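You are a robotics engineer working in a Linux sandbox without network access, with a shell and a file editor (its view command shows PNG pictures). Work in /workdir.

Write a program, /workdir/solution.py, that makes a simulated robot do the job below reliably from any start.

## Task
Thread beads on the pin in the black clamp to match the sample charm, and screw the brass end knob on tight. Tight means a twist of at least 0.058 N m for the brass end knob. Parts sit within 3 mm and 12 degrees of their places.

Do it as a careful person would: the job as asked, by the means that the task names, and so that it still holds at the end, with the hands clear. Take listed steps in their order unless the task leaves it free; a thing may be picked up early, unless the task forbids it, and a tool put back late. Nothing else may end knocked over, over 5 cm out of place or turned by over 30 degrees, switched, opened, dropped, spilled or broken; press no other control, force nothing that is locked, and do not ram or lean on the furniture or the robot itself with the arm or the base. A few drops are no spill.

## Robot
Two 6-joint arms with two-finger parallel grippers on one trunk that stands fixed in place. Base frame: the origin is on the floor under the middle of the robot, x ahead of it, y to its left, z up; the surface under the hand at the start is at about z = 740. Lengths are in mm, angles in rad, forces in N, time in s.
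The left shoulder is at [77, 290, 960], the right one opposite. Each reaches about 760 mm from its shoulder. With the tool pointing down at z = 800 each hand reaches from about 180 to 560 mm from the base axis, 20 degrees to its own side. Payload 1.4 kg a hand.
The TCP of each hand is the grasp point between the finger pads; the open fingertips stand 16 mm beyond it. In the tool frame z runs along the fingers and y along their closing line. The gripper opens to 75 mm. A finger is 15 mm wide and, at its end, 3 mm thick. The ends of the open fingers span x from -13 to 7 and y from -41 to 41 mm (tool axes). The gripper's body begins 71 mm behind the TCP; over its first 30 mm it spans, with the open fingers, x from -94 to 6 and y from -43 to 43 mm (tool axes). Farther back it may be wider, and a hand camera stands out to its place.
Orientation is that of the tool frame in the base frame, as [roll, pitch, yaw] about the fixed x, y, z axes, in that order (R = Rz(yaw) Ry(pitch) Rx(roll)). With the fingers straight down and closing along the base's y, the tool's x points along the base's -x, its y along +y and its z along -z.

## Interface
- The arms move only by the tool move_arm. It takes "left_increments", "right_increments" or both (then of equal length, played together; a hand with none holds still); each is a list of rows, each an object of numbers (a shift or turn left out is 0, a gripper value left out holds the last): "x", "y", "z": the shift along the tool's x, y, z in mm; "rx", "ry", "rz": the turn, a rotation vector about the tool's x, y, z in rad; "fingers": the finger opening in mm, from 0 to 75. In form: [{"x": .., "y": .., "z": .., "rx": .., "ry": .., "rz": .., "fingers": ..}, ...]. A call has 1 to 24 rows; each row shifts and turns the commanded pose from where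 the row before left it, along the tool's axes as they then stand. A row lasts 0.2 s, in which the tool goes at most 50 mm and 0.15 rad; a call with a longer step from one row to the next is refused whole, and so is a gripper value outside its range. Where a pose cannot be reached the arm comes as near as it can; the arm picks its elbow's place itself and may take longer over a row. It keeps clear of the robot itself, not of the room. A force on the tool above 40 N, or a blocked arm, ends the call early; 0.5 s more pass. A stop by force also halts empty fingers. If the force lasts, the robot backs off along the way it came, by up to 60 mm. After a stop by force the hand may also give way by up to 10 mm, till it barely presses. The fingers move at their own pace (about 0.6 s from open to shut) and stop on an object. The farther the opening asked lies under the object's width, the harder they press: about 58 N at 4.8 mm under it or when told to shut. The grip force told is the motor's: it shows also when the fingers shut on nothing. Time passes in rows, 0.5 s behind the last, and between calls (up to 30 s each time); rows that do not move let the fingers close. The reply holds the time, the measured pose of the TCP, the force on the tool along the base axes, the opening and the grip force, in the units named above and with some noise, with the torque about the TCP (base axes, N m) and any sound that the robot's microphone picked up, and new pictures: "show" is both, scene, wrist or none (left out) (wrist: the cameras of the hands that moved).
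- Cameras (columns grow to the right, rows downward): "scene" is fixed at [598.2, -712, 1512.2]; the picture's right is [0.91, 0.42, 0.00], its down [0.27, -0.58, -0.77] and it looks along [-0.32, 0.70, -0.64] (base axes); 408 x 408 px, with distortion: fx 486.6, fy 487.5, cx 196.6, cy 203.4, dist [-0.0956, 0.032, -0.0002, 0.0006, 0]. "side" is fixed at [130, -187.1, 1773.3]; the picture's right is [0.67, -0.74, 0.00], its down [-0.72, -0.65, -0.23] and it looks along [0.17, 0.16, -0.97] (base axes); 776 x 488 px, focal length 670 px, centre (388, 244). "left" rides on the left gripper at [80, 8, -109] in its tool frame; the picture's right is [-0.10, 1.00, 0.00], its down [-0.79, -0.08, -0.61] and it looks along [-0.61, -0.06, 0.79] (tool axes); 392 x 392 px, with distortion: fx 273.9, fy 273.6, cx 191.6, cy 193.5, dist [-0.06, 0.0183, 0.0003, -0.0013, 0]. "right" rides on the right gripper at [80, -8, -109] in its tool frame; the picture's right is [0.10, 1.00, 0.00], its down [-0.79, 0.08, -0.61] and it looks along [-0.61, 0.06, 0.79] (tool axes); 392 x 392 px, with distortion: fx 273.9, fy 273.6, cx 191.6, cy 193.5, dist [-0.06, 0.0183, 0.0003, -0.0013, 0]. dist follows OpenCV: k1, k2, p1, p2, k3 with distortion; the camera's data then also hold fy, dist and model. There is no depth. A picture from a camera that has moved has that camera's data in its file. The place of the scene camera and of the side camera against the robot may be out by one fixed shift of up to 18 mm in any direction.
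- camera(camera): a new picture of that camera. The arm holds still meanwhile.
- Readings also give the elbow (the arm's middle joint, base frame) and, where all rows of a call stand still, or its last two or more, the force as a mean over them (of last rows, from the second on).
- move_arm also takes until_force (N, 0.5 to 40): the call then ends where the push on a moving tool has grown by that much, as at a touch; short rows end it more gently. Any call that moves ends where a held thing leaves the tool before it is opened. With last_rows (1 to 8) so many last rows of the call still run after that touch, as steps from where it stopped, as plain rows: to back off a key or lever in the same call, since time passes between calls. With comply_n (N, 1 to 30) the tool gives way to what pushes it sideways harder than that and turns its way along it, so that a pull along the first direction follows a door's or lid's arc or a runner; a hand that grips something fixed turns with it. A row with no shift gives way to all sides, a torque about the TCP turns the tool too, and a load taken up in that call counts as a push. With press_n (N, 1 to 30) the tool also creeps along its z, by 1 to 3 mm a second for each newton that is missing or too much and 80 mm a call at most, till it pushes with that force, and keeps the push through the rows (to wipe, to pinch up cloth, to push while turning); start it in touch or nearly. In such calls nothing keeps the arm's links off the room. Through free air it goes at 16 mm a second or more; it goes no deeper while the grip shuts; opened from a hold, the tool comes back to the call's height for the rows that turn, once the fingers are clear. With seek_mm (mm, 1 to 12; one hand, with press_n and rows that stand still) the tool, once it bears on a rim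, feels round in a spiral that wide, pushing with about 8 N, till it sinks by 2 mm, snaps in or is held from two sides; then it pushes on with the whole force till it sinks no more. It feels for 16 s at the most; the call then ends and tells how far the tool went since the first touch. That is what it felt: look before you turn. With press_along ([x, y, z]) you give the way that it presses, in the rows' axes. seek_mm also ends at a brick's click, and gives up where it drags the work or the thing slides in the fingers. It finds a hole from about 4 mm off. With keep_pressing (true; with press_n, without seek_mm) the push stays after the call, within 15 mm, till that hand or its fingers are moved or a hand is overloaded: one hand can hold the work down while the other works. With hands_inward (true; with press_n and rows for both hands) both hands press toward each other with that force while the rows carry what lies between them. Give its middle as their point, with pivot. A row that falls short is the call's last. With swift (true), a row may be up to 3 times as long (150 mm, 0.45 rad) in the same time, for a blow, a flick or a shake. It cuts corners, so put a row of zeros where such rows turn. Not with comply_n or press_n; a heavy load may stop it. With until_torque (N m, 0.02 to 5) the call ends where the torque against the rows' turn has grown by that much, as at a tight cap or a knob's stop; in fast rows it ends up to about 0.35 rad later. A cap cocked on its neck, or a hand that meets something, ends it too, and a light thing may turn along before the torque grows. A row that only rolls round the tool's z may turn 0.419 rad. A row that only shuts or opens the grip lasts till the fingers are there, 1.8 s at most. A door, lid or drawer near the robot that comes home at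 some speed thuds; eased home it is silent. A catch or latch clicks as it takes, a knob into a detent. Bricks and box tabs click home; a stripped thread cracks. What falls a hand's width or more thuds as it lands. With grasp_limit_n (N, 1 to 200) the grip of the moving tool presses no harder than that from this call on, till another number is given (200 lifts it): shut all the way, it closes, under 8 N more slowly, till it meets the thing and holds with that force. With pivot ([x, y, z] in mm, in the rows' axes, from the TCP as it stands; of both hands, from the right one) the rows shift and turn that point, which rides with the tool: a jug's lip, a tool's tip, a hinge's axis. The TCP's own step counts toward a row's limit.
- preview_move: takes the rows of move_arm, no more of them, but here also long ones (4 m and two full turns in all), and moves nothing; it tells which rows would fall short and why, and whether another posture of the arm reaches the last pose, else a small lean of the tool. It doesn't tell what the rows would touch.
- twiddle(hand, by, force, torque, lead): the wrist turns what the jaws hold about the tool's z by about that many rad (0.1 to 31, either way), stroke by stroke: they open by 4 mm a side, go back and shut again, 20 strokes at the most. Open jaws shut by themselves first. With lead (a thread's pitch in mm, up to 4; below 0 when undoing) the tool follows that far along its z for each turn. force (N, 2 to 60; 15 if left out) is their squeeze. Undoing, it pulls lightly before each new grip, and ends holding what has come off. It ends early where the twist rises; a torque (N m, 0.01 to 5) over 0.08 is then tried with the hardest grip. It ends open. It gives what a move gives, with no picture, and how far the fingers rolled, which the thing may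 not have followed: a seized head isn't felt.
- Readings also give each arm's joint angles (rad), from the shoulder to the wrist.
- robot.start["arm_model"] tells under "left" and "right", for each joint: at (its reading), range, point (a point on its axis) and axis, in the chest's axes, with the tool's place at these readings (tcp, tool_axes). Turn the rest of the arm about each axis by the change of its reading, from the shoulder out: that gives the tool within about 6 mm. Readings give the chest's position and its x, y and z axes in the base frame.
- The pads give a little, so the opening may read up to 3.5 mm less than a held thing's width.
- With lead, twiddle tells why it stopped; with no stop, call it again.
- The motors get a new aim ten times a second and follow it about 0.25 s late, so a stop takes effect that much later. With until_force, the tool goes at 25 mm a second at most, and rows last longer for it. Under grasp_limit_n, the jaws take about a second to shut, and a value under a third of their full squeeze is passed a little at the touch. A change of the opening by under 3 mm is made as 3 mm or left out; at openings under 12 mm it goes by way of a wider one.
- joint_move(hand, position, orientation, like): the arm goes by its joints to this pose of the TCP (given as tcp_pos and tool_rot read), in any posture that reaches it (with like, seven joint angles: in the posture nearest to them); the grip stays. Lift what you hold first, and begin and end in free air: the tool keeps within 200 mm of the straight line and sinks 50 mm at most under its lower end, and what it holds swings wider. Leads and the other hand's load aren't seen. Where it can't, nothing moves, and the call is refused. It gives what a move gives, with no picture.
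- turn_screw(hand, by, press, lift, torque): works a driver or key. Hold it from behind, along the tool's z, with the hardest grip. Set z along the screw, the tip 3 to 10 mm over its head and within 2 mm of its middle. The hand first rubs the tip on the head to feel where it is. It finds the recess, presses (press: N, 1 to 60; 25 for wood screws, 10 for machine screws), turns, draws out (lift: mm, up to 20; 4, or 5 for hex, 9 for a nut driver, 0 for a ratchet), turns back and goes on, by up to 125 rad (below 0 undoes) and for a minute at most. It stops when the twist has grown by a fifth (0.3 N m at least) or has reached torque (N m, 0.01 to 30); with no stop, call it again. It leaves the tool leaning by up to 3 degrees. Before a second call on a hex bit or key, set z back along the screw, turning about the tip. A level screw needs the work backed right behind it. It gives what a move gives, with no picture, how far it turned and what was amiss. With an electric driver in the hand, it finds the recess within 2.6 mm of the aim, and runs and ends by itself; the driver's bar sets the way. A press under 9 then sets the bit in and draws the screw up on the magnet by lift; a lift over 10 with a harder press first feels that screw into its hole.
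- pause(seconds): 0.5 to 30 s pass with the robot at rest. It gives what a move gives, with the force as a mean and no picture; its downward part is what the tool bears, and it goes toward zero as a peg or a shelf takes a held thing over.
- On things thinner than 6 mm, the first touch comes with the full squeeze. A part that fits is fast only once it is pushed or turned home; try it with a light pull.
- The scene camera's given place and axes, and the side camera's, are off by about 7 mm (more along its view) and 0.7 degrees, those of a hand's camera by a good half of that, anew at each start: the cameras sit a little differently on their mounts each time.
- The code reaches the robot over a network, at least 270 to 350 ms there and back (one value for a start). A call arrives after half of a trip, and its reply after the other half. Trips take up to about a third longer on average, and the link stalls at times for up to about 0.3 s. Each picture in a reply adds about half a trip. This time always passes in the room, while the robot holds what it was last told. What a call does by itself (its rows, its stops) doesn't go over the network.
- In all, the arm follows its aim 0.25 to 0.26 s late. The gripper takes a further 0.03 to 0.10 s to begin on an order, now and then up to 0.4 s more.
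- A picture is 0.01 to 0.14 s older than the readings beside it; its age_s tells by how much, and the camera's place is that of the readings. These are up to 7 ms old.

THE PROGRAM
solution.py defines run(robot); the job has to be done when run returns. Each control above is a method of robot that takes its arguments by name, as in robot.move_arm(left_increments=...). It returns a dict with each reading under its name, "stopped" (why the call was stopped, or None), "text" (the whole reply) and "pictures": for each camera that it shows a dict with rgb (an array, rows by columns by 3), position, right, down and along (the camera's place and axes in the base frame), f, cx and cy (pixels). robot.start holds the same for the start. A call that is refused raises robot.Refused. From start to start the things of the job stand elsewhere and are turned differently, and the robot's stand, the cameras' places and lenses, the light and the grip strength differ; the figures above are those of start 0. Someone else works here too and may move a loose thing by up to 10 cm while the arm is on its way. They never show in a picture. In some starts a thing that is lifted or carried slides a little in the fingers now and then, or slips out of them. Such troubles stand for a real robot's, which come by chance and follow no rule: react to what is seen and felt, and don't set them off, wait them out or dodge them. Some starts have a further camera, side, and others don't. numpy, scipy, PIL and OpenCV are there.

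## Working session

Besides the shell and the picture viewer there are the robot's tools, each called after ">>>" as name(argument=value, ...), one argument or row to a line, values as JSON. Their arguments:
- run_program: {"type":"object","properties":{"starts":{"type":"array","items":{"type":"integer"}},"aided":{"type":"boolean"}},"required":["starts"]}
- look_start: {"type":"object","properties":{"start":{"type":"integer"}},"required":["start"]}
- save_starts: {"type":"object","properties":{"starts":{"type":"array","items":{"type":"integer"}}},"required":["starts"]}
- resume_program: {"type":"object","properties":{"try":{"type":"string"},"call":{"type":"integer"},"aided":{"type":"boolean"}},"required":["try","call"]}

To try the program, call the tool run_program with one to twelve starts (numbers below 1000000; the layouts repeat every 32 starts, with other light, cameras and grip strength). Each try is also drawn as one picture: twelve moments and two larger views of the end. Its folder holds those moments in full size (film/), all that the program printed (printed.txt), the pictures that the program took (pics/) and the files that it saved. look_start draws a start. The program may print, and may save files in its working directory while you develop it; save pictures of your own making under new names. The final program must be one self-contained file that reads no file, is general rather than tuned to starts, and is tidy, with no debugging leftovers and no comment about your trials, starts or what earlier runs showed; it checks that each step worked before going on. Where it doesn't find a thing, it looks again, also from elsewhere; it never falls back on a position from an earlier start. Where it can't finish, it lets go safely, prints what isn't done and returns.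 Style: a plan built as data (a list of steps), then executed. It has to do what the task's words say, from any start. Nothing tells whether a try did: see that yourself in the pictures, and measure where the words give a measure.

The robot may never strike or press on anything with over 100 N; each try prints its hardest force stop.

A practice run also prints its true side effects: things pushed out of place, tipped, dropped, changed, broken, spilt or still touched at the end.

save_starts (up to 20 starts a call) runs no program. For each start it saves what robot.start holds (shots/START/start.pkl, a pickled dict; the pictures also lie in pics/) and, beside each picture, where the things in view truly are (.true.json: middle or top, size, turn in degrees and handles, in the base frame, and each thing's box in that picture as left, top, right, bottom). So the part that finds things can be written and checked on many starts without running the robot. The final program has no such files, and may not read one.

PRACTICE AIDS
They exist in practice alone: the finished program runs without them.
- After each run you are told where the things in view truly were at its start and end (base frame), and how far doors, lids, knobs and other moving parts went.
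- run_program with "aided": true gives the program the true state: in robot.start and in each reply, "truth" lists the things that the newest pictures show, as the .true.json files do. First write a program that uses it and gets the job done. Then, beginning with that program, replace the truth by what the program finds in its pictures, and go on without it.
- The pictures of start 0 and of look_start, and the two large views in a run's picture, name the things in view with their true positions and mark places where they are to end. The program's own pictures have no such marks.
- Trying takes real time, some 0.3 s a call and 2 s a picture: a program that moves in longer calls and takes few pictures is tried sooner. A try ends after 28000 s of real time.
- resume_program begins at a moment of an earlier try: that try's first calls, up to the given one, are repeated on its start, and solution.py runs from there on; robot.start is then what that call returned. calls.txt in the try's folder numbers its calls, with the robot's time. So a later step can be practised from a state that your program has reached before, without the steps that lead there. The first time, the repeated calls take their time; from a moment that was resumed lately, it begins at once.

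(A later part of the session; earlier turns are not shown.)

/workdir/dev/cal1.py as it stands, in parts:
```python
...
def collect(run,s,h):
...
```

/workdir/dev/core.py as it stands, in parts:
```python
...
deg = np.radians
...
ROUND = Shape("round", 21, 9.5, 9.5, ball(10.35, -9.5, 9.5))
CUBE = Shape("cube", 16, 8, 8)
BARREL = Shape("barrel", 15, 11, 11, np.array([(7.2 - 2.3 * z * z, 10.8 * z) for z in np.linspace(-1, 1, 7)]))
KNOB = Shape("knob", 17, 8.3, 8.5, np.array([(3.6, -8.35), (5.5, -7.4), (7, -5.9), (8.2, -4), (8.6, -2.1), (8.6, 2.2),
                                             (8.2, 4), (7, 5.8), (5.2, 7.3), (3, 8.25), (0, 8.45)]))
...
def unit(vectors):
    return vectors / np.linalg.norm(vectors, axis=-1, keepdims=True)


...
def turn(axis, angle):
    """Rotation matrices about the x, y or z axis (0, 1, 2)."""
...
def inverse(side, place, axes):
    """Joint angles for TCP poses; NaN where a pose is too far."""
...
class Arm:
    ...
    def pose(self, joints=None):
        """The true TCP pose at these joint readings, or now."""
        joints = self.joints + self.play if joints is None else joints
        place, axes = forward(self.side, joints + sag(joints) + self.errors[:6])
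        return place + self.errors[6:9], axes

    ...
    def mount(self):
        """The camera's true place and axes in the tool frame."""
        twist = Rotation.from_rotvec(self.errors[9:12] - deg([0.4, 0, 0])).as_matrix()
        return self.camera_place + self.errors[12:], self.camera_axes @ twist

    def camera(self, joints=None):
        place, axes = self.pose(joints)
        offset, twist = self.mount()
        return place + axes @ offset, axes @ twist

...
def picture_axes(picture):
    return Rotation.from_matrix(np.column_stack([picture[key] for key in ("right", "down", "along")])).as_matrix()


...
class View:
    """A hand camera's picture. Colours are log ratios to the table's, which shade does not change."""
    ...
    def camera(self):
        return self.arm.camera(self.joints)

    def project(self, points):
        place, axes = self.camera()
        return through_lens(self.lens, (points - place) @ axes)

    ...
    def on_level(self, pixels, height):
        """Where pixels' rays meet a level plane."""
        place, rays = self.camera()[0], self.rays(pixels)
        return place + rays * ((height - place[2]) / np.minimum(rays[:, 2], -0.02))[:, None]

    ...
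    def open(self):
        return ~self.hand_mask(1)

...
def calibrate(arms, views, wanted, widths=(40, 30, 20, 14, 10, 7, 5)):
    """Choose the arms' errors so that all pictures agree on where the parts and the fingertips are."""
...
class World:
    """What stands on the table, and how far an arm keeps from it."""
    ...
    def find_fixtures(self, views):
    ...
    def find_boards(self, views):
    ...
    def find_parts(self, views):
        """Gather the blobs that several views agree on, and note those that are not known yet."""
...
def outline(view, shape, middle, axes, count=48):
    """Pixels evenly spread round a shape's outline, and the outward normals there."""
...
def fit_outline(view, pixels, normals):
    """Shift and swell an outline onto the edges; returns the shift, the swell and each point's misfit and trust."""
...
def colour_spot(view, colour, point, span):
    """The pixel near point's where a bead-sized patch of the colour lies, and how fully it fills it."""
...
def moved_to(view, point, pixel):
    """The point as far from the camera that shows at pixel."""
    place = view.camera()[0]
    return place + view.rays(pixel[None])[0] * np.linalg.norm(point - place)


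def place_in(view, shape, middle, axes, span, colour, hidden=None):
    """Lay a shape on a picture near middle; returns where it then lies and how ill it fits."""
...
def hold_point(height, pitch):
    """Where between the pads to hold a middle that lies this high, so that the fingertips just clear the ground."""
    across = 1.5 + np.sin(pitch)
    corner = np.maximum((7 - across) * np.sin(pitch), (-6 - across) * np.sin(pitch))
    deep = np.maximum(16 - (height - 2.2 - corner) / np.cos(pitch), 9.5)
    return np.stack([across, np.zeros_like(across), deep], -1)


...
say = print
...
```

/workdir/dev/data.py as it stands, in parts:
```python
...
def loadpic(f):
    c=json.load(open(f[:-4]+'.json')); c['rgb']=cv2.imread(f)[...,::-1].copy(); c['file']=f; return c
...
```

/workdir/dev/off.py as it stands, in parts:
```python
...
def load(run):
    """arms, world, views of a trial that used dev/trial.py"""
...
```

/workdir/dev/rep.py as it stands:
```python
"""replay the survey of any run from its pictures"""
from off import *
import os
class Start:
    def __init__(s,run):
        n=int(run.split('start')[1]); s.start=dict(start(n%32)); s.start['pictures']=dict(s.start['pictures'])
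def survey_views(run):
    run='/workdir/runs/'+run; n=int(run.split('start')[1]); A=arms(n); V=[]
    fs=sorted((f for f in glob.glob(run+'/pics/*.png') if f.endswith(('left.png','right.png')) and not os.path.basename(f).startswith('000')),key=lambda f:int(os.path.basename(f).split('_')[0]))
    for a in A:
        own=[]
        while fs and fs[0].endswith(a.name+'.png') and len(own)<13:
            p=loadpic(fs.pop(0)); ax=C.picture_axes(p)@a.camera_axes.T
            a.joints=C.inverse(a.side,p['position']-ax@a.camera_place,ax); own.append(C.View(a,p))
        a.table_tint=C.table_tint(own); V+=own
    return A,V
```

View /workdir/dev/m1.png

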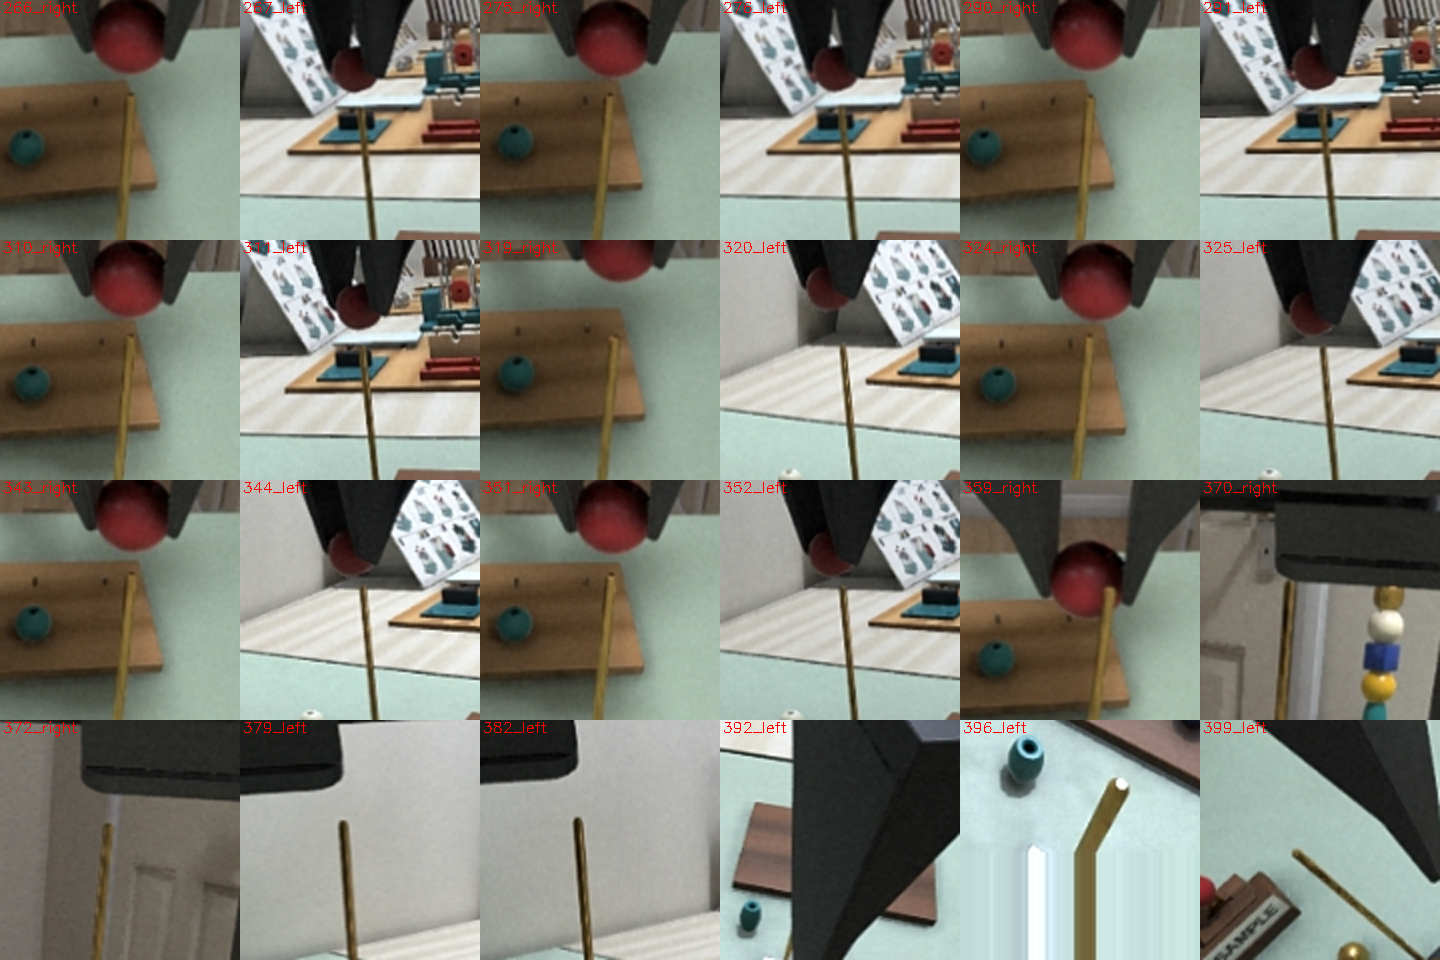

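View /workdir/dev/m.png

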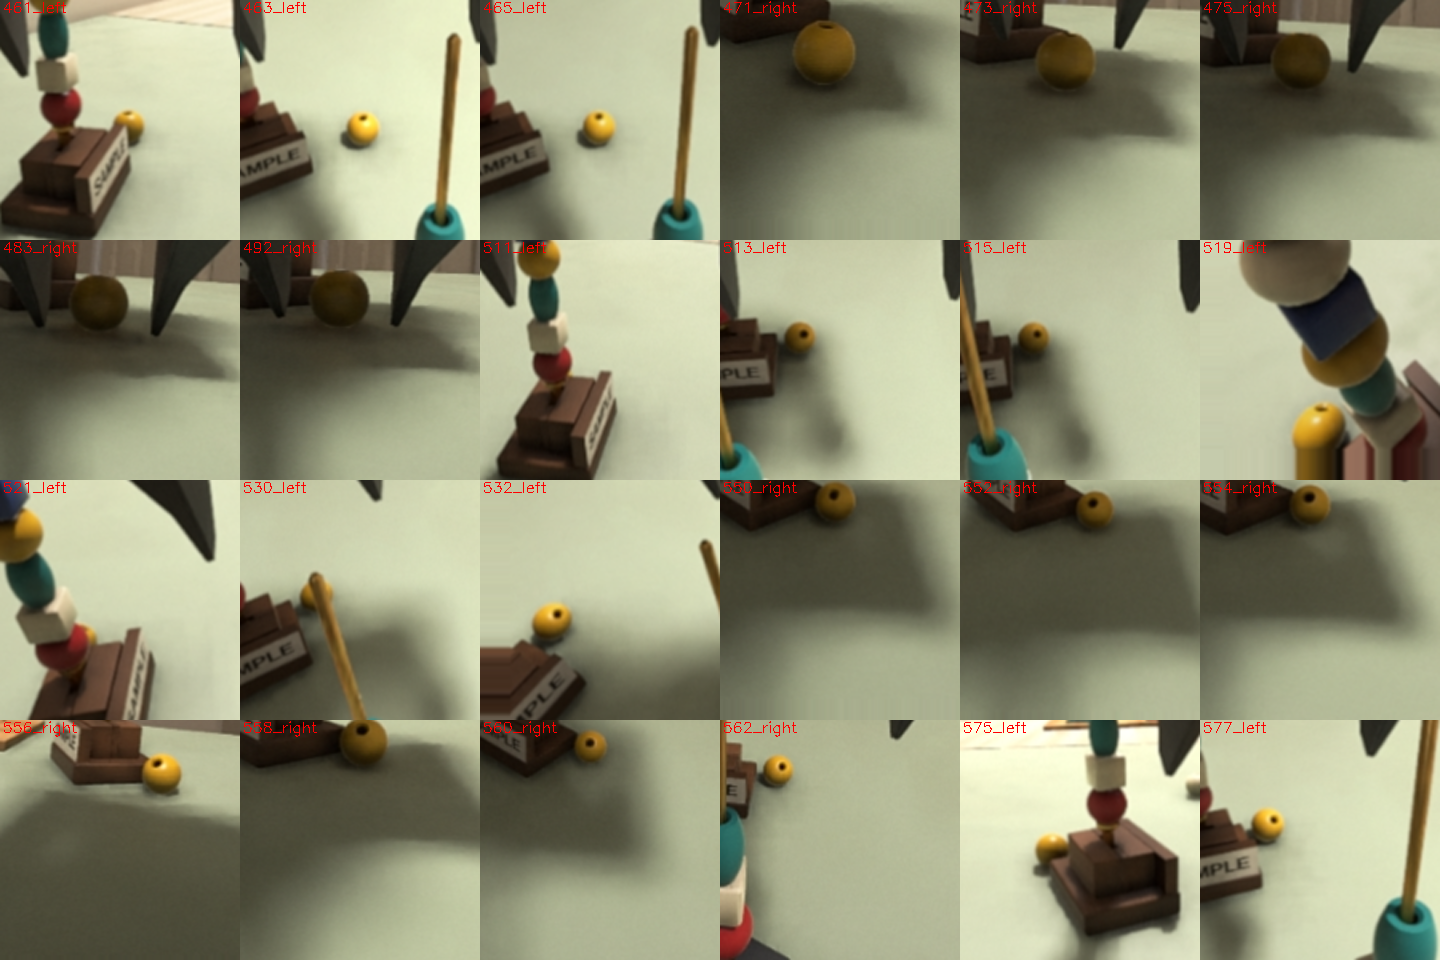

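```bash
cd /workdir; sed -n '1,/^def pin_tip_in/p' src/f_fit.py; cat /tmp/solution_full.py | head -60
```

```text
# ---------------------------------------------------------------- measuring a part from close by

def along(axis, spin=0.0):
    """Axes whose third is the given unit vector: upright ones, spun and then tipped over the shortest way."""
    hinge = np.cross(UP, axis) + [1e-9, 0, 0]
    return Rotation.from_rotvec(unit(hinge) * np.arccos(np.clip(axis[2], -1, 1))).as_matrix() @ turn(2, spin)


def outline(view, shape, middle, axes, count=48):
    """Pixels evenly spread round a shape's outline, and the outward normals there."""
    ring = cv2.convexHull(view.project(middle + shape.corners @ axes.T).astype(np.float32))[:, 0]
    ring = np.vstack([ring, ring[:1]])
    run = np.r_[0, np.cumsum(np.linalg.norm(np.diff(ring, axis=0), axis=1))]
    at = np.linspace(0, run[-1], count, endpoint=False) + [[-1], [0], [1]]
    before, pixels, after = np.stack([np.interp(at % run[-1], run, values) for values in ring.T], -1)
    return pixels, unit(after - before)[:, ::-1] * (1, -1)


def edge_strength(view, pixels, normals):
    """How fast the colour changes across the normals, as a share of the brightness per pixel."""
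    slope = sample(view.slopes, pixels).reshape(pixels.shape[:-1] + (2, 3))
    return np.linalg.norm((slope * normals[..., None]).sum(-2), axis=-1)


def edge_score(view, pixels, normals):
    """From 0 to 1: how clearly a sharp edge, rather than mere shading, runs through each pixel."""
    inner, strength, outer = (edge_strength(view, pixels + step * normals, normals) for step in (-2.5, 0, 2.5))
    strength = np.maximum(strength - 0.4 * (inner + outer), 0)
    return strength / (strength + 0.03)


def outline_score(view, pixels, normals, colour):
    """How well outlines lie on the picture's edges, with the colour inside them."""
    inside, outside = (sample(view.tones[colour], pixels + step * normals) for step in (-3, 3))
    score, seen = edge_score(view, pixels, normals) + 0.3 * (inside - outside), sample(view.open, pixels, 0)
    return (seen * score).sum(-1) / (seen.sum(-1) + 2)


def clearness(view, shape, middle, axes, colour):
    """How clearly a picture shows this very thing at middle."""
    return outline_score(view, *outline(view, shape, middle, axes), colour)


def edges(view, pixels, normals, span):
    """How far along each normal the nearest clear edge lies, and how much each may be trusted."""
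    steps = np.arange(-span - 1, span + 1.01, 0.25)
    line = pixels[:, None] + steps[:, None] * normals[:, None]
    strength = edge_strength(view, line, normals[:, None])
    rows, peak = np.arange(len(pixels)), (strength * np.exp(-0.5 * (steps / span) ** 2))[:, 4:-4].argmax(1) + 4
    near = peak[:, None] + np.arange(-4, 5)
    bump = np.maximum(strength[rows[:, None], near] - 0.6 * strength[rows, peak, None], 0) + 1e-9
    trust = strength[rows, peak] / (strength[rows, peak] + 0.04) * (sample(view.open, line, 0).min(1) > 0.5)
    return (bump * steps[near]).sum(1) / bump.sum(1), trust


def fit_outline(view, pixels, normals):
    """Shift and swell an outline onto the edges; returns the shift, the swell and each point's misfit and trust."""
    design, change = np.column_stack([normals, np.ones(len(normals))]), np.zeros(3)
    for span in (2.0, 1.25):
        offsets, trust = edges(view, pixels + change[:2] + change[2] * normals, normals, span)
        offsets = offsets + design @ change
        for _ in range(4):
            weighed = design.T * trust / (1 + ((offsets - design @ change) / (0.3 * span)) ** 2)
            change = np.linalg.solve(weighed @ design + np.diag([0.01, 0.01, 2.0]), weighed @ offsets)
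    return change[:2], change[2], offsets - design @ change, trust


def colour_spot(view, colour, point, span):
    """The pixel near point's where a bead-sized patch of the colour lies, and how fully it fills it."""
    pixel = view.project(point)
    scale = view.lens["f"] / np.linalg.norm(point - view.camera()[0])
    mask = (view.tones[colour] * view.open).astype(np.float32)
    inner, outer = (disc(int(round(radius * scale))).astype(np.float32) for radius in (10, 14))
    core = cv2.filter2D(mask, -1, inner) / inner.sum()
    score = core - 0.8 * (cv2.filter2D(mask, -1, outer) - core * inner.sum()) / (outer.sum() - inner.sum())
    rows, columns = np.indices(mask.shape)
    apart = np.hypot(columns - pixel[0], rows - pixel[1]) / (span * scale)
    score = np.where(apart < 1, cv2.GaussianBlur(score, (0, 0), 2) - 0.05 * apart ** 2, -1)
    row, column = np.unravel_index(score.argmax(), score.shape)
    return np.array([column, row], float), score.max()


def moved_to(view, point, pixel):
    """The point as far from the camera that shows at pixel."""
    place = view.camera()[0]
    return place + view.rays(pixel[None])[0] * np.linalg.norm(point - place)


def place_in(view, shape, middle, axes, span, colour, hidden=None):
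    """Lay a shape on a picture near middle; returns where it then lies and how ill it fits."""
    pixels, normals = outline(view, shape, middle, axes)
    if hidden is not None:
        shown = sample(hidden, pixels) < 0.5
        if shown.sum() < 10:
            return middle, 1.0
        pixels, normals = pixels[shown], normals[shown]
    shifts = box(*[np.arange(-span, span + 1)] * 2, [0])[:, :2]
    shift = shifts[outline_score(view, pixels + shifts[:, None], normals, colour).argmax()]
    fine, swell, misfit, trust = fit_outline(view, pixels + shift, normals)
    seen = sample(view.open, pixels + shift, 0)
    faults = trust * np.minimum((misfit + 0.4 * swell) ** 2, 1) + (seen - trust).clip(0) * 0.3
    fault = faults.sum() / seen.sum() if seen.mean() > 0.3 else 1.0
    return moved_to(view, middle, view.project(middle) + shift + fine), fault


def colour_fault(view, colour, shape, middle, axes):
    """How far the colour fails to stop at a shape's outline."""
    pixels, normals = outline(view, shape, middle, axes)
    inside, outside = (sample(view.masks[colour], pixels + step * normals).mean() for step in (-2.5, 3))
    return 1 - inside + outside


def hole_evidence(view, shape, middle, axes):
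    """For hole axes (n by 3): how much dark area, in square mm, a picture shows where the hole would be."""
    ring, normals = outline(view, shape, middle, axes.T if shape is CUBE else np.eye(3))
    inside = np.zeros(view.light.shape, np.uint8)
    fill_hull(inside, ring - 0.7 * normals, 1)
    light = view.light * inside
    dark = inside * view.open * (1 - light / (cv2.morphologyEx(light, cv2.MORPH_CLOSE, disc(6)) + 1))
    across = unit(np.cross(axes, [0.6, 0.8, 1e-3]))
    angles = np.arange(16)[:, None] * np.pi * (3 - np.sqrt(5))
    spokes = (np.cos(angles) * across[:, None] + np.sin(angles) * np.cross(axes, across)[:, None])
    spokes *= HOLE * np.sqrt((np.arange(16)[:, None] + 0.5) / 16)
    total = 0.0
    for end in (-1,) if shape is KNOB else (-1, 1):
        mouths = middle + end * (shape.below - 0.3) * axes
        pixels = view.project(mouths[:, None] + spokes)
        facing = (unit(view.camera()[0] - mouths) * end * axes).sum(1).clip(0)
        darkness = (sample(dark, pixels) - 0.2) * sample(view.open, pixels, 0)
        total = total + np.pi * HOLE ** 2 * facing * darkness.mean(1)
    return total


def outline_evidence(view, shape, middle, axes):
    """For hole axes (n by 3) of a nearly round shape: how well its outline in a picture suits each."""
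    radius = shape.reach(np.linspace(-1, 1, 21)).mean()
    pixels, normals = outline(view, Shape("ball", 0, 0, 0, ball(radius, -radius, radius)), middle, np.eye(3))
    offsets, trust = edges(view, pixels, normals, 1.5)
    steps = (view.rays(pixels + normals) - view.rays(pixels)) * np.linalg.norm(middle - view.camera()[0])
    misfit = radius + offsets * np.linalg.norm(steps, axis=1) - shape.reach(axes @ unit(steps).T)
    design, weights = np.column_stack([normals, np.ones(len(normals))]), np.tile(trust, (len(axes), 1))
    for _ in range(3):
        normal = np.einsum("dk,ki,kj->dij", weights, design, design) + np.diag([0.01, 0.01, 3])
        left = misfit - np.linalg.solve(normal, ((weights * misfit) @ design)[..., None])[..., 0] @ design.T
        weights = trust / (1 + (left / 0.2) ** 2)
    return -0.15 * (trust * np.log1p((left / 0.2) ** 2)).sum(1)


def cone(axis, step, count):
    """Unit vectors on a grid round axis."""
    grid = box(*[np.arange(-count, count + 1) * step] * 2, [1])
    return unit(grid) @ along(axis).T


def directions(step):
    """Unit vectors spread evenly all round."""
    heights = np.linspace(1, -1, int(4 * np.pi / step ** 2))
    angles = np.arange(len(heights)) * np.pi * (3 - np.sqrt(5))
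    radii = np.sqrt(1 - heights ** 2)
    return np.column_stack([radii * np.cos(angles), radii * np.sin(angles), heights])


def hole_axis(views, middles, shape):
    """The axis of a round bead or the knob. Upright is taken unless the pictures clearly speak against it."""
    def evidence(axes):
        return sum(hole_evidence(view, shape, middle, axes) + outline_evidence(view, shape, middle, axes)
                   for view, middle in zip(views, middles))

    options = directions(deg(6))
    options = cone(options[evidence(options).argmax()], deg(1.5), 4)
    scores = evidence(np.vstack([options, UP]))
    axis = options[scores[:-1].argmax()]
    if shape is not KNOB and axis[2] < 0:
        axis = -axis
    return UP if axis[2] > np.cos(deg(14)) or scores.max() - scores[-1] < 1.5 else axis


def recognise(views, middles, colour, shapes):
    """The shape and axes that best fit a part seen near middles in the views, and its place in each."""
    def best(shape, options, starts, span):
        fits = []
        for axes in options:
            places, faults = zip(*(place_in(view, shape, start, axes, span, colour)
                                   for view, start in zip(views, starts)))
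            stray = np.mean([colour_fault(view, colour, shape, place, axes) for view, place in zip(views, places)])
            fits.append((np.mean(faults) + 0.3 * stray, shape, axes, places))
        return min(fits, key=lambda fit: fit[0])

    def refined(shape):
        lying = [along(turn(2, yaw)[:, 0]) for yaw in deg(np.arange(0, 180, 12))]
        options = {CUBE: turn(2, deg(np.arange(0, 90, 9))), BARREL: [np.eye(3), *lying]}.get(shape, [np.eye(3)])
        fit = best(shape, options, middles, 5)
        for step in deg([4, 2, 1]):
            _, _, axes, places = fit
            if shape is CUBE:
                fit = best(shape, turn(2, np.array([-step, 0, step])) @ axes, places, 0)
            elif shape is BARREL and axes[2, 2] < 0.9:
                fit = best(shape, map(along, cone(axes[:, 2], step, 1)), places, 0)
        return fit

    _, shape, axes, places = min(map(refined, shapes), key=lambda fit: fit[0])
    if shape is CUBE:
        evidence = sum(hole_evidence(view, shape, place, axes.T) for view, place in zip(views, places))
        axes = np.roll(axes, 2 - (evidence + (0, 0, 1)).argmax(), axis=1)
    elif shape is not BARREL:
        _, shape, axes, places = best(shape, [along(hole_axis(views, places, shape))], places, 0)
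    return shape, axes, places


def meet(views, points, near, spread):
    """Where the lines of sight to points meet, within about spread of near; and how far each misses that place."""
    total = np.diag(1 / np.broadcast_to(spread, 3) ** 2.0)
    pull, flats = total @ near, []
    for view, point in zip(views, points):
        ray = unit(point - view.camera()[0])
        flats.append(np.eye(3) - np.outer(ray, ray))
        total, pull = total + flats[-1] / 0.25 ** 2, pull + flats[-1] @ point / 0.25 ** 2
    found = np.linalg.solve(total, pull)
    return found, np.array([np.linalg.norm(flat @ (point - found)) for flat, point in zip(flats, points)])


def brass_ridge(view, grid, scale):
    """For rows of points across the pin, four to a pixel: how brassy each is, and how much more than both its sides."""
    logs = np.log(sample(cv2.GaussianBlur(view.rgb, (0, 0), 0.6), grid) + 10)
    brass = cv2.blur(logs @ np.float32([0.35, 0.35, -1.2]), (int(6 * scale) | 1, 1))
    gap = int(12 * scale)
    sides = np.maximum(np.roll(brass, gap, 1), np.roll(brass, -gap, 1))
    return brass, (brass - sides) * sample(view.open, grid, 0)


def bare_pin(view, middle):
    """How clearly a picture shows the bare pin round about middle."""
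    scale = view.lens["f"] / np.linalg.norm(middle - view.camera()[0])
    line = view.project(middle + np.arange(-4, 3)[:, None] * UP)
    side = unit(line[-1] - line[0])[::-1] * (1, -1)
    ridge = brass_ridge(view, line[:, None] + np.arange(-10 * scale, 10 * scale, 0.25)[:, None] * side, scale)[1]
    return np.clip(ridge / 0.3, -1, 1)[:, int(12 * scale):-int(12 * scale)].mean(0).max()


def pin_tip_in(view, tip, foot, span):
import sys; sys.path.insert(0,'/workdir/dev'); import full
def run(robot): full.run_logged(robot)
```

```bash
cd /workdir/dev; cat full.py; sed -n 1,200p ../runs/030_start116/say.txt | grep -n -A14 -m2 "^.*identify" | cut -c1-170 | head -50
```

```text
"""the whole job with logging; aided only for the log"""
from trial import *
import os, re
KN='brass end knob'
def now(J): return max(a.reply['t'] for a in J.arms)
def run_logged(robot, extra=None, limit=5400):
    watchdog(limit); J=C.Job(robot); W=J.world; note(robot.start)
    def wrap(cls,name):
        f=getattr(cls,name)
        def g(*a,**k):
            d=' '.join(x if isinstance(x,str) else getattr(x,'name',None) or getattr(x,'colour','') for x in a[1:])
            TAG[0]=name+' '+d; say('== %s %s t=%.0f pic=%d'%(name,d,now(J),len(LOG)))
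            try: return f(*a,**k)
            except Exception as e:
                if not isinstance(e,C.Trouble): say(traceback.format_exc())
                raise
        setattr(cls,name,g)
    for n in 'get_ready survey read_sample make_way thread inspect put_down set_on_pin seat_knob surround check_charm clear_hands recover'.split(): wrap(C.Job,n)
    pick=C.Job.pick
    def pick_(s,g):
        TAG[0]='pick'; p=g.part
        near=min((t for n,t in TRUTH.items() if n.endswith('bead') or n==KN),key=lambda t:np.linalg.norm(t['centre']-p.middle),default=None)
        say('== pick',p.colour,p.shape.name,g.arm.name,np.degrees([g.yaw,g.pitch]),'open %.0f cost %.1f t=%.0f pic=%d'%(g.opening,g.cost,now(J),len(LOG)),p.middle,near and (near['name'],near['centre'],near['yaw'],near['tilt']))
        return pick(s,g)
    C.Job.pick=pick_
    sb=C.swing_back; last=[None]
    def swing_back(*a):
        sb(*a); t=tr(KN)
        if t: say(' true',t,None if last[0] is None else (last[0]-t[1]+30)%360-30); last[0]=t[1]
    C.swing_back=swing_back
    take=C.Arm.take
    def take_(s,reply,via=None):
        take(s,reply,via)
        for l in reply['text'].split('\n'):
            if re.search('sound|crack|thud|click',l,re.I): say('SOUND',l)
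        if reply['stopped']: say('STOPPED',s.name,reply['stopped'])
    C.Arm.take=take_
    try:
        undone=C.execute(J,C.preparation(J))
        say('world',W.pin,W.sample,tr('charm pin'),tr('sample charm'),len(W.boards),[(p.colour,p.middle[:2].round()) for p in W.parts])
        undone=undone or C.execute(J,C.assembly(J))
        print('undone',undone,'t=%.0f cpu=%.0f'%(now(J),time.process_time())); say('END',undone,now(J))
        if extra and not undone: extra(J)
    except BaseException as e: say(traceback.format_exc()); print(repr(e))
    save(pin=W.pin,sample=W.sample,boards=W.boards,truth=TRUTH,mounts={a.name:(a.camera_place,a.camera_axes) for a in J.arms})
def harder(J):
    knob=J.knob_on_pin(); st=J.surround(knob); say('idle',C.idle_twist(st,knob)); C.swing_back(st,knob,0)
    for f in (10,15,20,25,30,30,40,40,58,58):
        say('FORCE',f,C.turn_knob(st,knob,f)); C.swing_back(st,knob,0)
    J.clear_hands()
8:identify left blue cube [356.61  24.14 747.85] tilt 0 clear 0.84 [0.9  1.01 0.2 ]
9-== thread red round t=121 pic=33
10-== inspect red t=121 pic=33
11:identify left red round [551.07  -8.12 748.08] tilt 0 clear 1.05 [0.45 0.21 0.31]
12-== pick red round right [35. 28.] open 35 cost 0.3 t=136 pic=36 [551.07  -8.12 748.08] ('red round bead', [555.0, -9.0, 749.0], 166.0, 0)
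13- sight [ 0.41 -3.58 -0.28] fill 0.79 clear [1.01 1.01]
14- sight [-1.08  1.85  0.05] fill 0.77 clear [1.02 1.02]
15- sight [-1.05  0.07 -0.15] fill 0.80 clear [0.98 0.99]
16- touch -2.1 [-0.63  0.24 -4.17] [-6.63, -4.39, 5.82]
17- sight [0.03 1.67 0.45] fill 0.76 clear [0.93 0.93]
18- sight [0.13 0.2  1.62] fill 0.77 clear [0.98 0.97]
19- at [ 0.33 -0.53  1.83]
20- sight [ 0.09 -0.03  0.39] fill 0.76 clear [0.94 0.93]
21- at [ 0.98 -1.22  1.68]
22- sight [ 0.36 -0.23  1.13] fill 0.76 clear [0.96 0.96]
23- at [ 0.65 -0.85  1.56]
24- sight [-0.61  0.52 -1.09] fill 0.77 clear [0.93 0.93]
25- at [-0.19  0.34 -0.02]
```

```bash
cd /workdir/dev; export OMP_NUM_THREADS=1 OPENBLAS_NUM_THREADS=1; cat >> rep.py <<'EOF'
def surveyed(run):
    A,V=survey_views(run); W=C.World(A)
    C.calibrate(A,V,lambda b:True); W.find_fixtures(V); C.calibrate(A,V,W.is_loose,(7,5,4,3,3)); W.find_fixtures(V); W.find_boards(V); W.find_parts(V)
    return A,W
def view_of(run,A,n,opening=75):
    f=glob.glob('/workdir/runs/%s/pics/%03d_*t.png'%(run,n))[0]; a=A[f.endswith('right.png')]; p=loadpic(f); ax=C.picture_axes(p)@a.camera_axes.T
    a.joints=C.inverse(a.side,p['position']-ax@a.camera_place,ax); a.opening=opening; return C.View(a,p)
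def by_size(v,shape,mid,axes,colour):
    mid=C.place_in(v,shape,mid,axes,9,colour)[0]; cam=v.camera()[0]
    for _ in range(5):
        px,nm=C.outline(v,shape,mid,axes); sh,sw,mis,tr=C.fit_outline(v,px,nm)
        r=((px-v.project(mid))*nm).sum(1).mean(); mid=C.moved_to(v,mid,v.project(mid)+sh); mid=cam+(mid-cam)*r/(r+sw)
    return mid,tr.mean()
EOF
cat > t115.py <<'EOF'
from rep import *
from core import *
run='032_start193'; A,W=surveyed(run); print(W.pin,W.sample,[(str(p.colour),p.middle.round()) for p in W.parts if p.colour=='gold'])
P=np.array([595,96,749.5])
for n in (459,461,463,465,471,473,475,483,492):
    v=view_of(run,A,n,75 if n<470 else 35); px,fill=colour_spot(v,'gold',P,20); m,tr=by_size(v,ROUND,moved_to(v,P,px),np.eye(3),'gold'); pl,ax=v.arm.pose(v.joints); ray=unit(m-v.camera()[0])
    print(n,v.arm.name,np.degrees(v.joints).round(),'fill %.2f tr %.2f'%(fill,tr),'by size',m,'tool',(m-pl)@ax,'on level',v.on_level(v.project(m)[None],749.5)[0],'el %.0f'%np.degrees(np.arcsin(-ray[2])),'pitch %.0f'%np.degrees(np.arccos(-ax[2,2])))
EOF
python t115.py
```

```text
[462.  73.] [571. 164.] [('gold', array([589.,  99., 749.])), ('gold', array([387.,  91., 749.])), ('gold', array([488.,  76., 749.]))]
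459 left [-33.  22.  15. -67.  13.  22.] fill 0.63 tr 0.80 by size [611.02  94.64 737.36] tool [-62.    46.22 221.76] on level [591.12  95.58 749.5 ] el 31 pitch 34
461 left [ -8.  30.  16. -79. -23. -27.] fill 0.59 tr 0.73 by size [600.48  90.58 743.56] tool [-39.12  -0.09 164.26] on level [591.84  99.78 749.5 ] el 25 pitch 40
463 left [-26.  45. -25. -39.  10.  30.] fill 0.64 tr 0.83 by size [628.92  95.46 714.11] tool [-43.45   0.03 200.86] on level [592.46  94.47 749.5 ] el 44 pitch 23
465 left [-26.  45. -24. -39.  11.  30.] fill 0.65 tr 0.83 by size [632.33  97.72 712.6 ] tool [-47.5   -3.93 202.6 ] on level [593.74  96.75 749.5 ] el 44 pitch 23
471 right [ 31.  71. -46. -71.  29.  26.] fill 0.70 tr 0.80 by size [593.32  99.07 745.94] tool [31.38 -1.8  37.48] on level [590.94  91.02 749.5 ] el 23 pitch 48
473 right [ 31.  72. -42. -75.  29.  26.] fill 0.82 tr 0.78 by size [595.05 102.07 744.25] tool [ 4.02 -1.23 29.69] on level [588.57  80.83 749.5 ] el 13 pitch 47
475 right [ 31.  72. -41. -77.  29.  26.] fill 0.82 tr 0.79 by size [594.64 104.48 743.87] tool [-3.25 -1.48 25.42] on level [585.26  73.92 749.5 ] el 10 pitch 47
483 right [ 31.  73. -40. -78.  28.  26.] fill 0.78 tr 0.80 by size [594.   105.05 743.38] tool [-9.78  0.95 21.68] on level [581.1   62.34 749.5 ] el 8 pitch 47
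492 right [ 31.  73. -41. -78.  28.  23.] fill 0.83 tr 0.80 by size [594.61 104.16 745.01] tool [-6.84  0.55 20.7 ] on level [584.16  73.27 749.5 ] el 8 pitch 47
```

```bash
cd /workdir/dev; export OMP_NUM_THREADS=1 OPENBLAS_NUM_THREADS=1; ls ../runs/*/log.pkl | cut -d/ -f3 | awk -F_ '$1>=24' | tr '\n' ' '; cat > t116.py <<'EOF'
from rep import *
from core import *
import sys,re,gc
SH=dict(round=ROUND,cube=CUBE,barrel=BARREL,knob=KNOB); R=[]
for run in sys.argv[2:]:
    A,W,V,L=load(run)
    for l in open(f'/workdir/runs/{run}/say.txt'):
        m=re.match(r"== pick (\w+) (\w+) (\w+) \[(.*?)\] open .* pic=(\d+) \[(.*?)\] \('.*', \[.*\], (\S+), (\S+)\)",l)
        if not m or float(m[8])>8: continue
        col,sh=m[1],SH[m[2]]; yaw,pitch=np.array(m[4].split(),float); n=int(m[5]); mid=np.array(m[6].split(),float); axes=turn(2,deg(float(m[7])))
        vs=[]
        while n<len(V) and V[n].tag=='pick': vs.append(V[n]); n+=1
        if len(vs)<6 or vs[-1].opening>sh.width+2: continue
        a=vs[0].arm; a.errors=vs[0].meta['errors']; held=hold_point(sh.below,deg(pitch)); out=[]; tool=[]
        for k,v in enumerate(vs):
            pl,ax=a.pose(v.joints)
            if k==len(vs)-1: mid=pl+ax@held
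            px,fill=colour_spot(v,col,mid,12); mid,tr=by_size(v,sh,moved_to(v,mid,px),axes,col); out.append(mid); tool.append((mid-pl)@ax); 
            for key in ('slopes','light','raw_tint','tint','tones','masks'): v.__dict__.pop(key,None)
        ray=unit(held-a.mount()[0]); way=turn(2,deg(yaw))[:,0]
        R.append((run,col,m[2],pitch,[(o-out[-2])@way for o in out[:4]],(tool[-2]-held)@ray,(tool[-1]-held)@ray))
        print(run[-4:],col,m[2],pitch,np.array(R[-1][4]).round(1),'last %.1f hold %.1f'%R[-1][5:],flush=True)
    del A,W,V,L; gc.collect()
pickle.dump(R,open(sys.argv[1],'wb'))
EOF
(timeout 400 python t116.py /tmp/r1.pkl 030_start116 030_start118 030_start133 > /tmp/o1 2>&1 & timeout 400 python t116.py /tmp/r2.pkl 030_start152 030_start154 030_start145 > /tmp/o2 2>&1; wait); cat /tmp/o1 /tmp/o2
```

```text
024_start47 024_start48 024_start53 024_start63 024_start64 024_start82 024_start87 024_start88 028_start100 028_start102 028_start103 028_start106 028_start110 028_start112 028_start114 028_start98 030_start116 030_start118 030_start133 030_start145 030_start152 030_start154 t116 red round 28.0 [-1.5 -1.  -0.7 -0.6] last 8.6 hold 4.5
t116 cream cube 16.0 [ 1.4  1.7  0.6 -0.5] last 0.2 hold 1.1
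t116 teal barrel 28.0 [-1.5 -1.4 -0.3 -1. ] last -4.8 hold -4.4
t116 gold round 28.0 [ 1.2  0.5  0.1 -0.7] last -1.4 hold 0.6
t116 gold round 28.0 [ 0.9  1.3  0.3 -0.1] last 2.5 hold 2.6
t116 blue cube 8.0 [ 0.5  1.4  1.2 -0.6] last -0.2 hold -0.1
t116 cream round 28.0 [-3.5 -3.7  1.6 -0.5] last 1.3 hold -1.5
t116 gold knob 28.0 [1.1 0.6 0.6 0.2] last 1.4 hold -2.0
t118 red round 20.0 [-1.3 -1.8 -1.  -0.8] last 8.4 hold 4.4
t118 cream cube 16.0 [ 2.1  1.7  0.4 -0.6] last 2.3 hold 3.2
t118 teal barrel 40.0 [-0.  -0.4 -0.6  1.6] last -1.2 hold 0.0
t118 gold round 16.0 [ 0.3  0.8  0.1 -0.3] last 3.2 hold 2.8
t118 blue cube 12.0 [ 1.4  1.   1.1 -0.2] last 2.1 hold 2.2
t118 cream round 28.0 [-4.5 -5.6 -5.1 -2.5] last -0.7 hold 2.9
t118 gold knob 40.0 [ 3.2  1.5  0.6 -0.1] last -1.4 hold -2.4
t133 red round 32.0 [ 0.8  0.3 -0.1 -0.2] last 2.2 hold -0.3
t133 cream cube 36.0 [-3.9 -3.9 -0.8  0.7] last -4.1 hold -1.8
t133 teal barrel 32.0 [ 0.5  0.5  0.6 -0.4] last -3.6 hold -2.6
t133 gold round 36.0 [1.7 0.5 0.8 0.2] last -0.0 hold -1.0
t133 blue cube 40.0 [1.3 1.1 0.6 0.7] last -1.4 hold -0.1
t133 cream round 44.0 [-1.9  0.5  0.6 -1.2] last 0.6 hold -0.7
t133 gold knob 32.0 [2.6 1.7 1.3 0.2] last -3.2 hold -4.9
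t152 red round 16.0 [0.3 0.5 0.5 0.4] last 4.8 hold 3.0
t152 cream cube 36.0 [-3.3 -1.9 -0.2 -0.3] last 2.3 hold -0.3
t152 teal barrel 16.0 [-0.4 -0.1  0.2 -0.9] last -3.0 hold -4.6
t152 gold round 16.0 [1.  1.3 0.6 0.1] last -0.2 hold -0.0
t152 blue cube -16.0 [-0.5 -0.1  0.1 -0.7] last 0.6 hold 5.2
t152 blue cube 16.0 [-0.8 -0.5 -0.2  0.2] last 0.3 hold 0.5
t152 cream round -32.0 [1.4 2.2 2.3 0.3] last -4.9 hold -2.1
t152 cream round 20.0 [-3.2 -4.  -3.6 -1.3] last 1.8 hold 1.3
t152 gold knob 20.0 [ 1.2  1.1  0.1 -1. ] last 0.2 hold -1.4
t154 red round 24.0 [-0.3  0.1 -0.2 -0.1] last 5.8 hold 1.3
t154 cream cube 32.0 [-0.8 -0.9 -0.3  2.5] last 1.2 hold 4.9
t154 teal barrel 24.0 [ 1.2  0.9 -0.1 -0.1] last -2.1 hold -1.2
t154 gold round 32.0 [ 0.7  1.6  0.8 -0.9] last 1.4 hold -2.9
t154 blue cube 20.0 [ 0.6 -0.  -0.3 -0.6] last 3.0 hold 2.5
t154 cream round 24.0 [ 1.1  0.9  0.9 -0.5] last -1.1 hold -2.6
t154 gold knob 24.0 [ 0.7  1.1  0.4 -0.3] last -0.3 hold -1.9
t145 red round 40.0 [ 1.2  1.3 -0.3  0. ] last 2.4 hold 0.8
t145 cream cube 40.0 [ 1.7  0.6 -0.3  0.6] last 0.1 hold 1.0
t145 teal barrel 40.0 [-0.3 -0.2 -0.3  0.3] last -1.9 hold -1.1
t145 gold round 40.0 [1.2 0.9 0.9 0.1] last 2.6 hold 1.6
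t145 blue cube 44.0 [-2.  -3.4 -2.8 -1.1] last 0.3 hold -0.4
```

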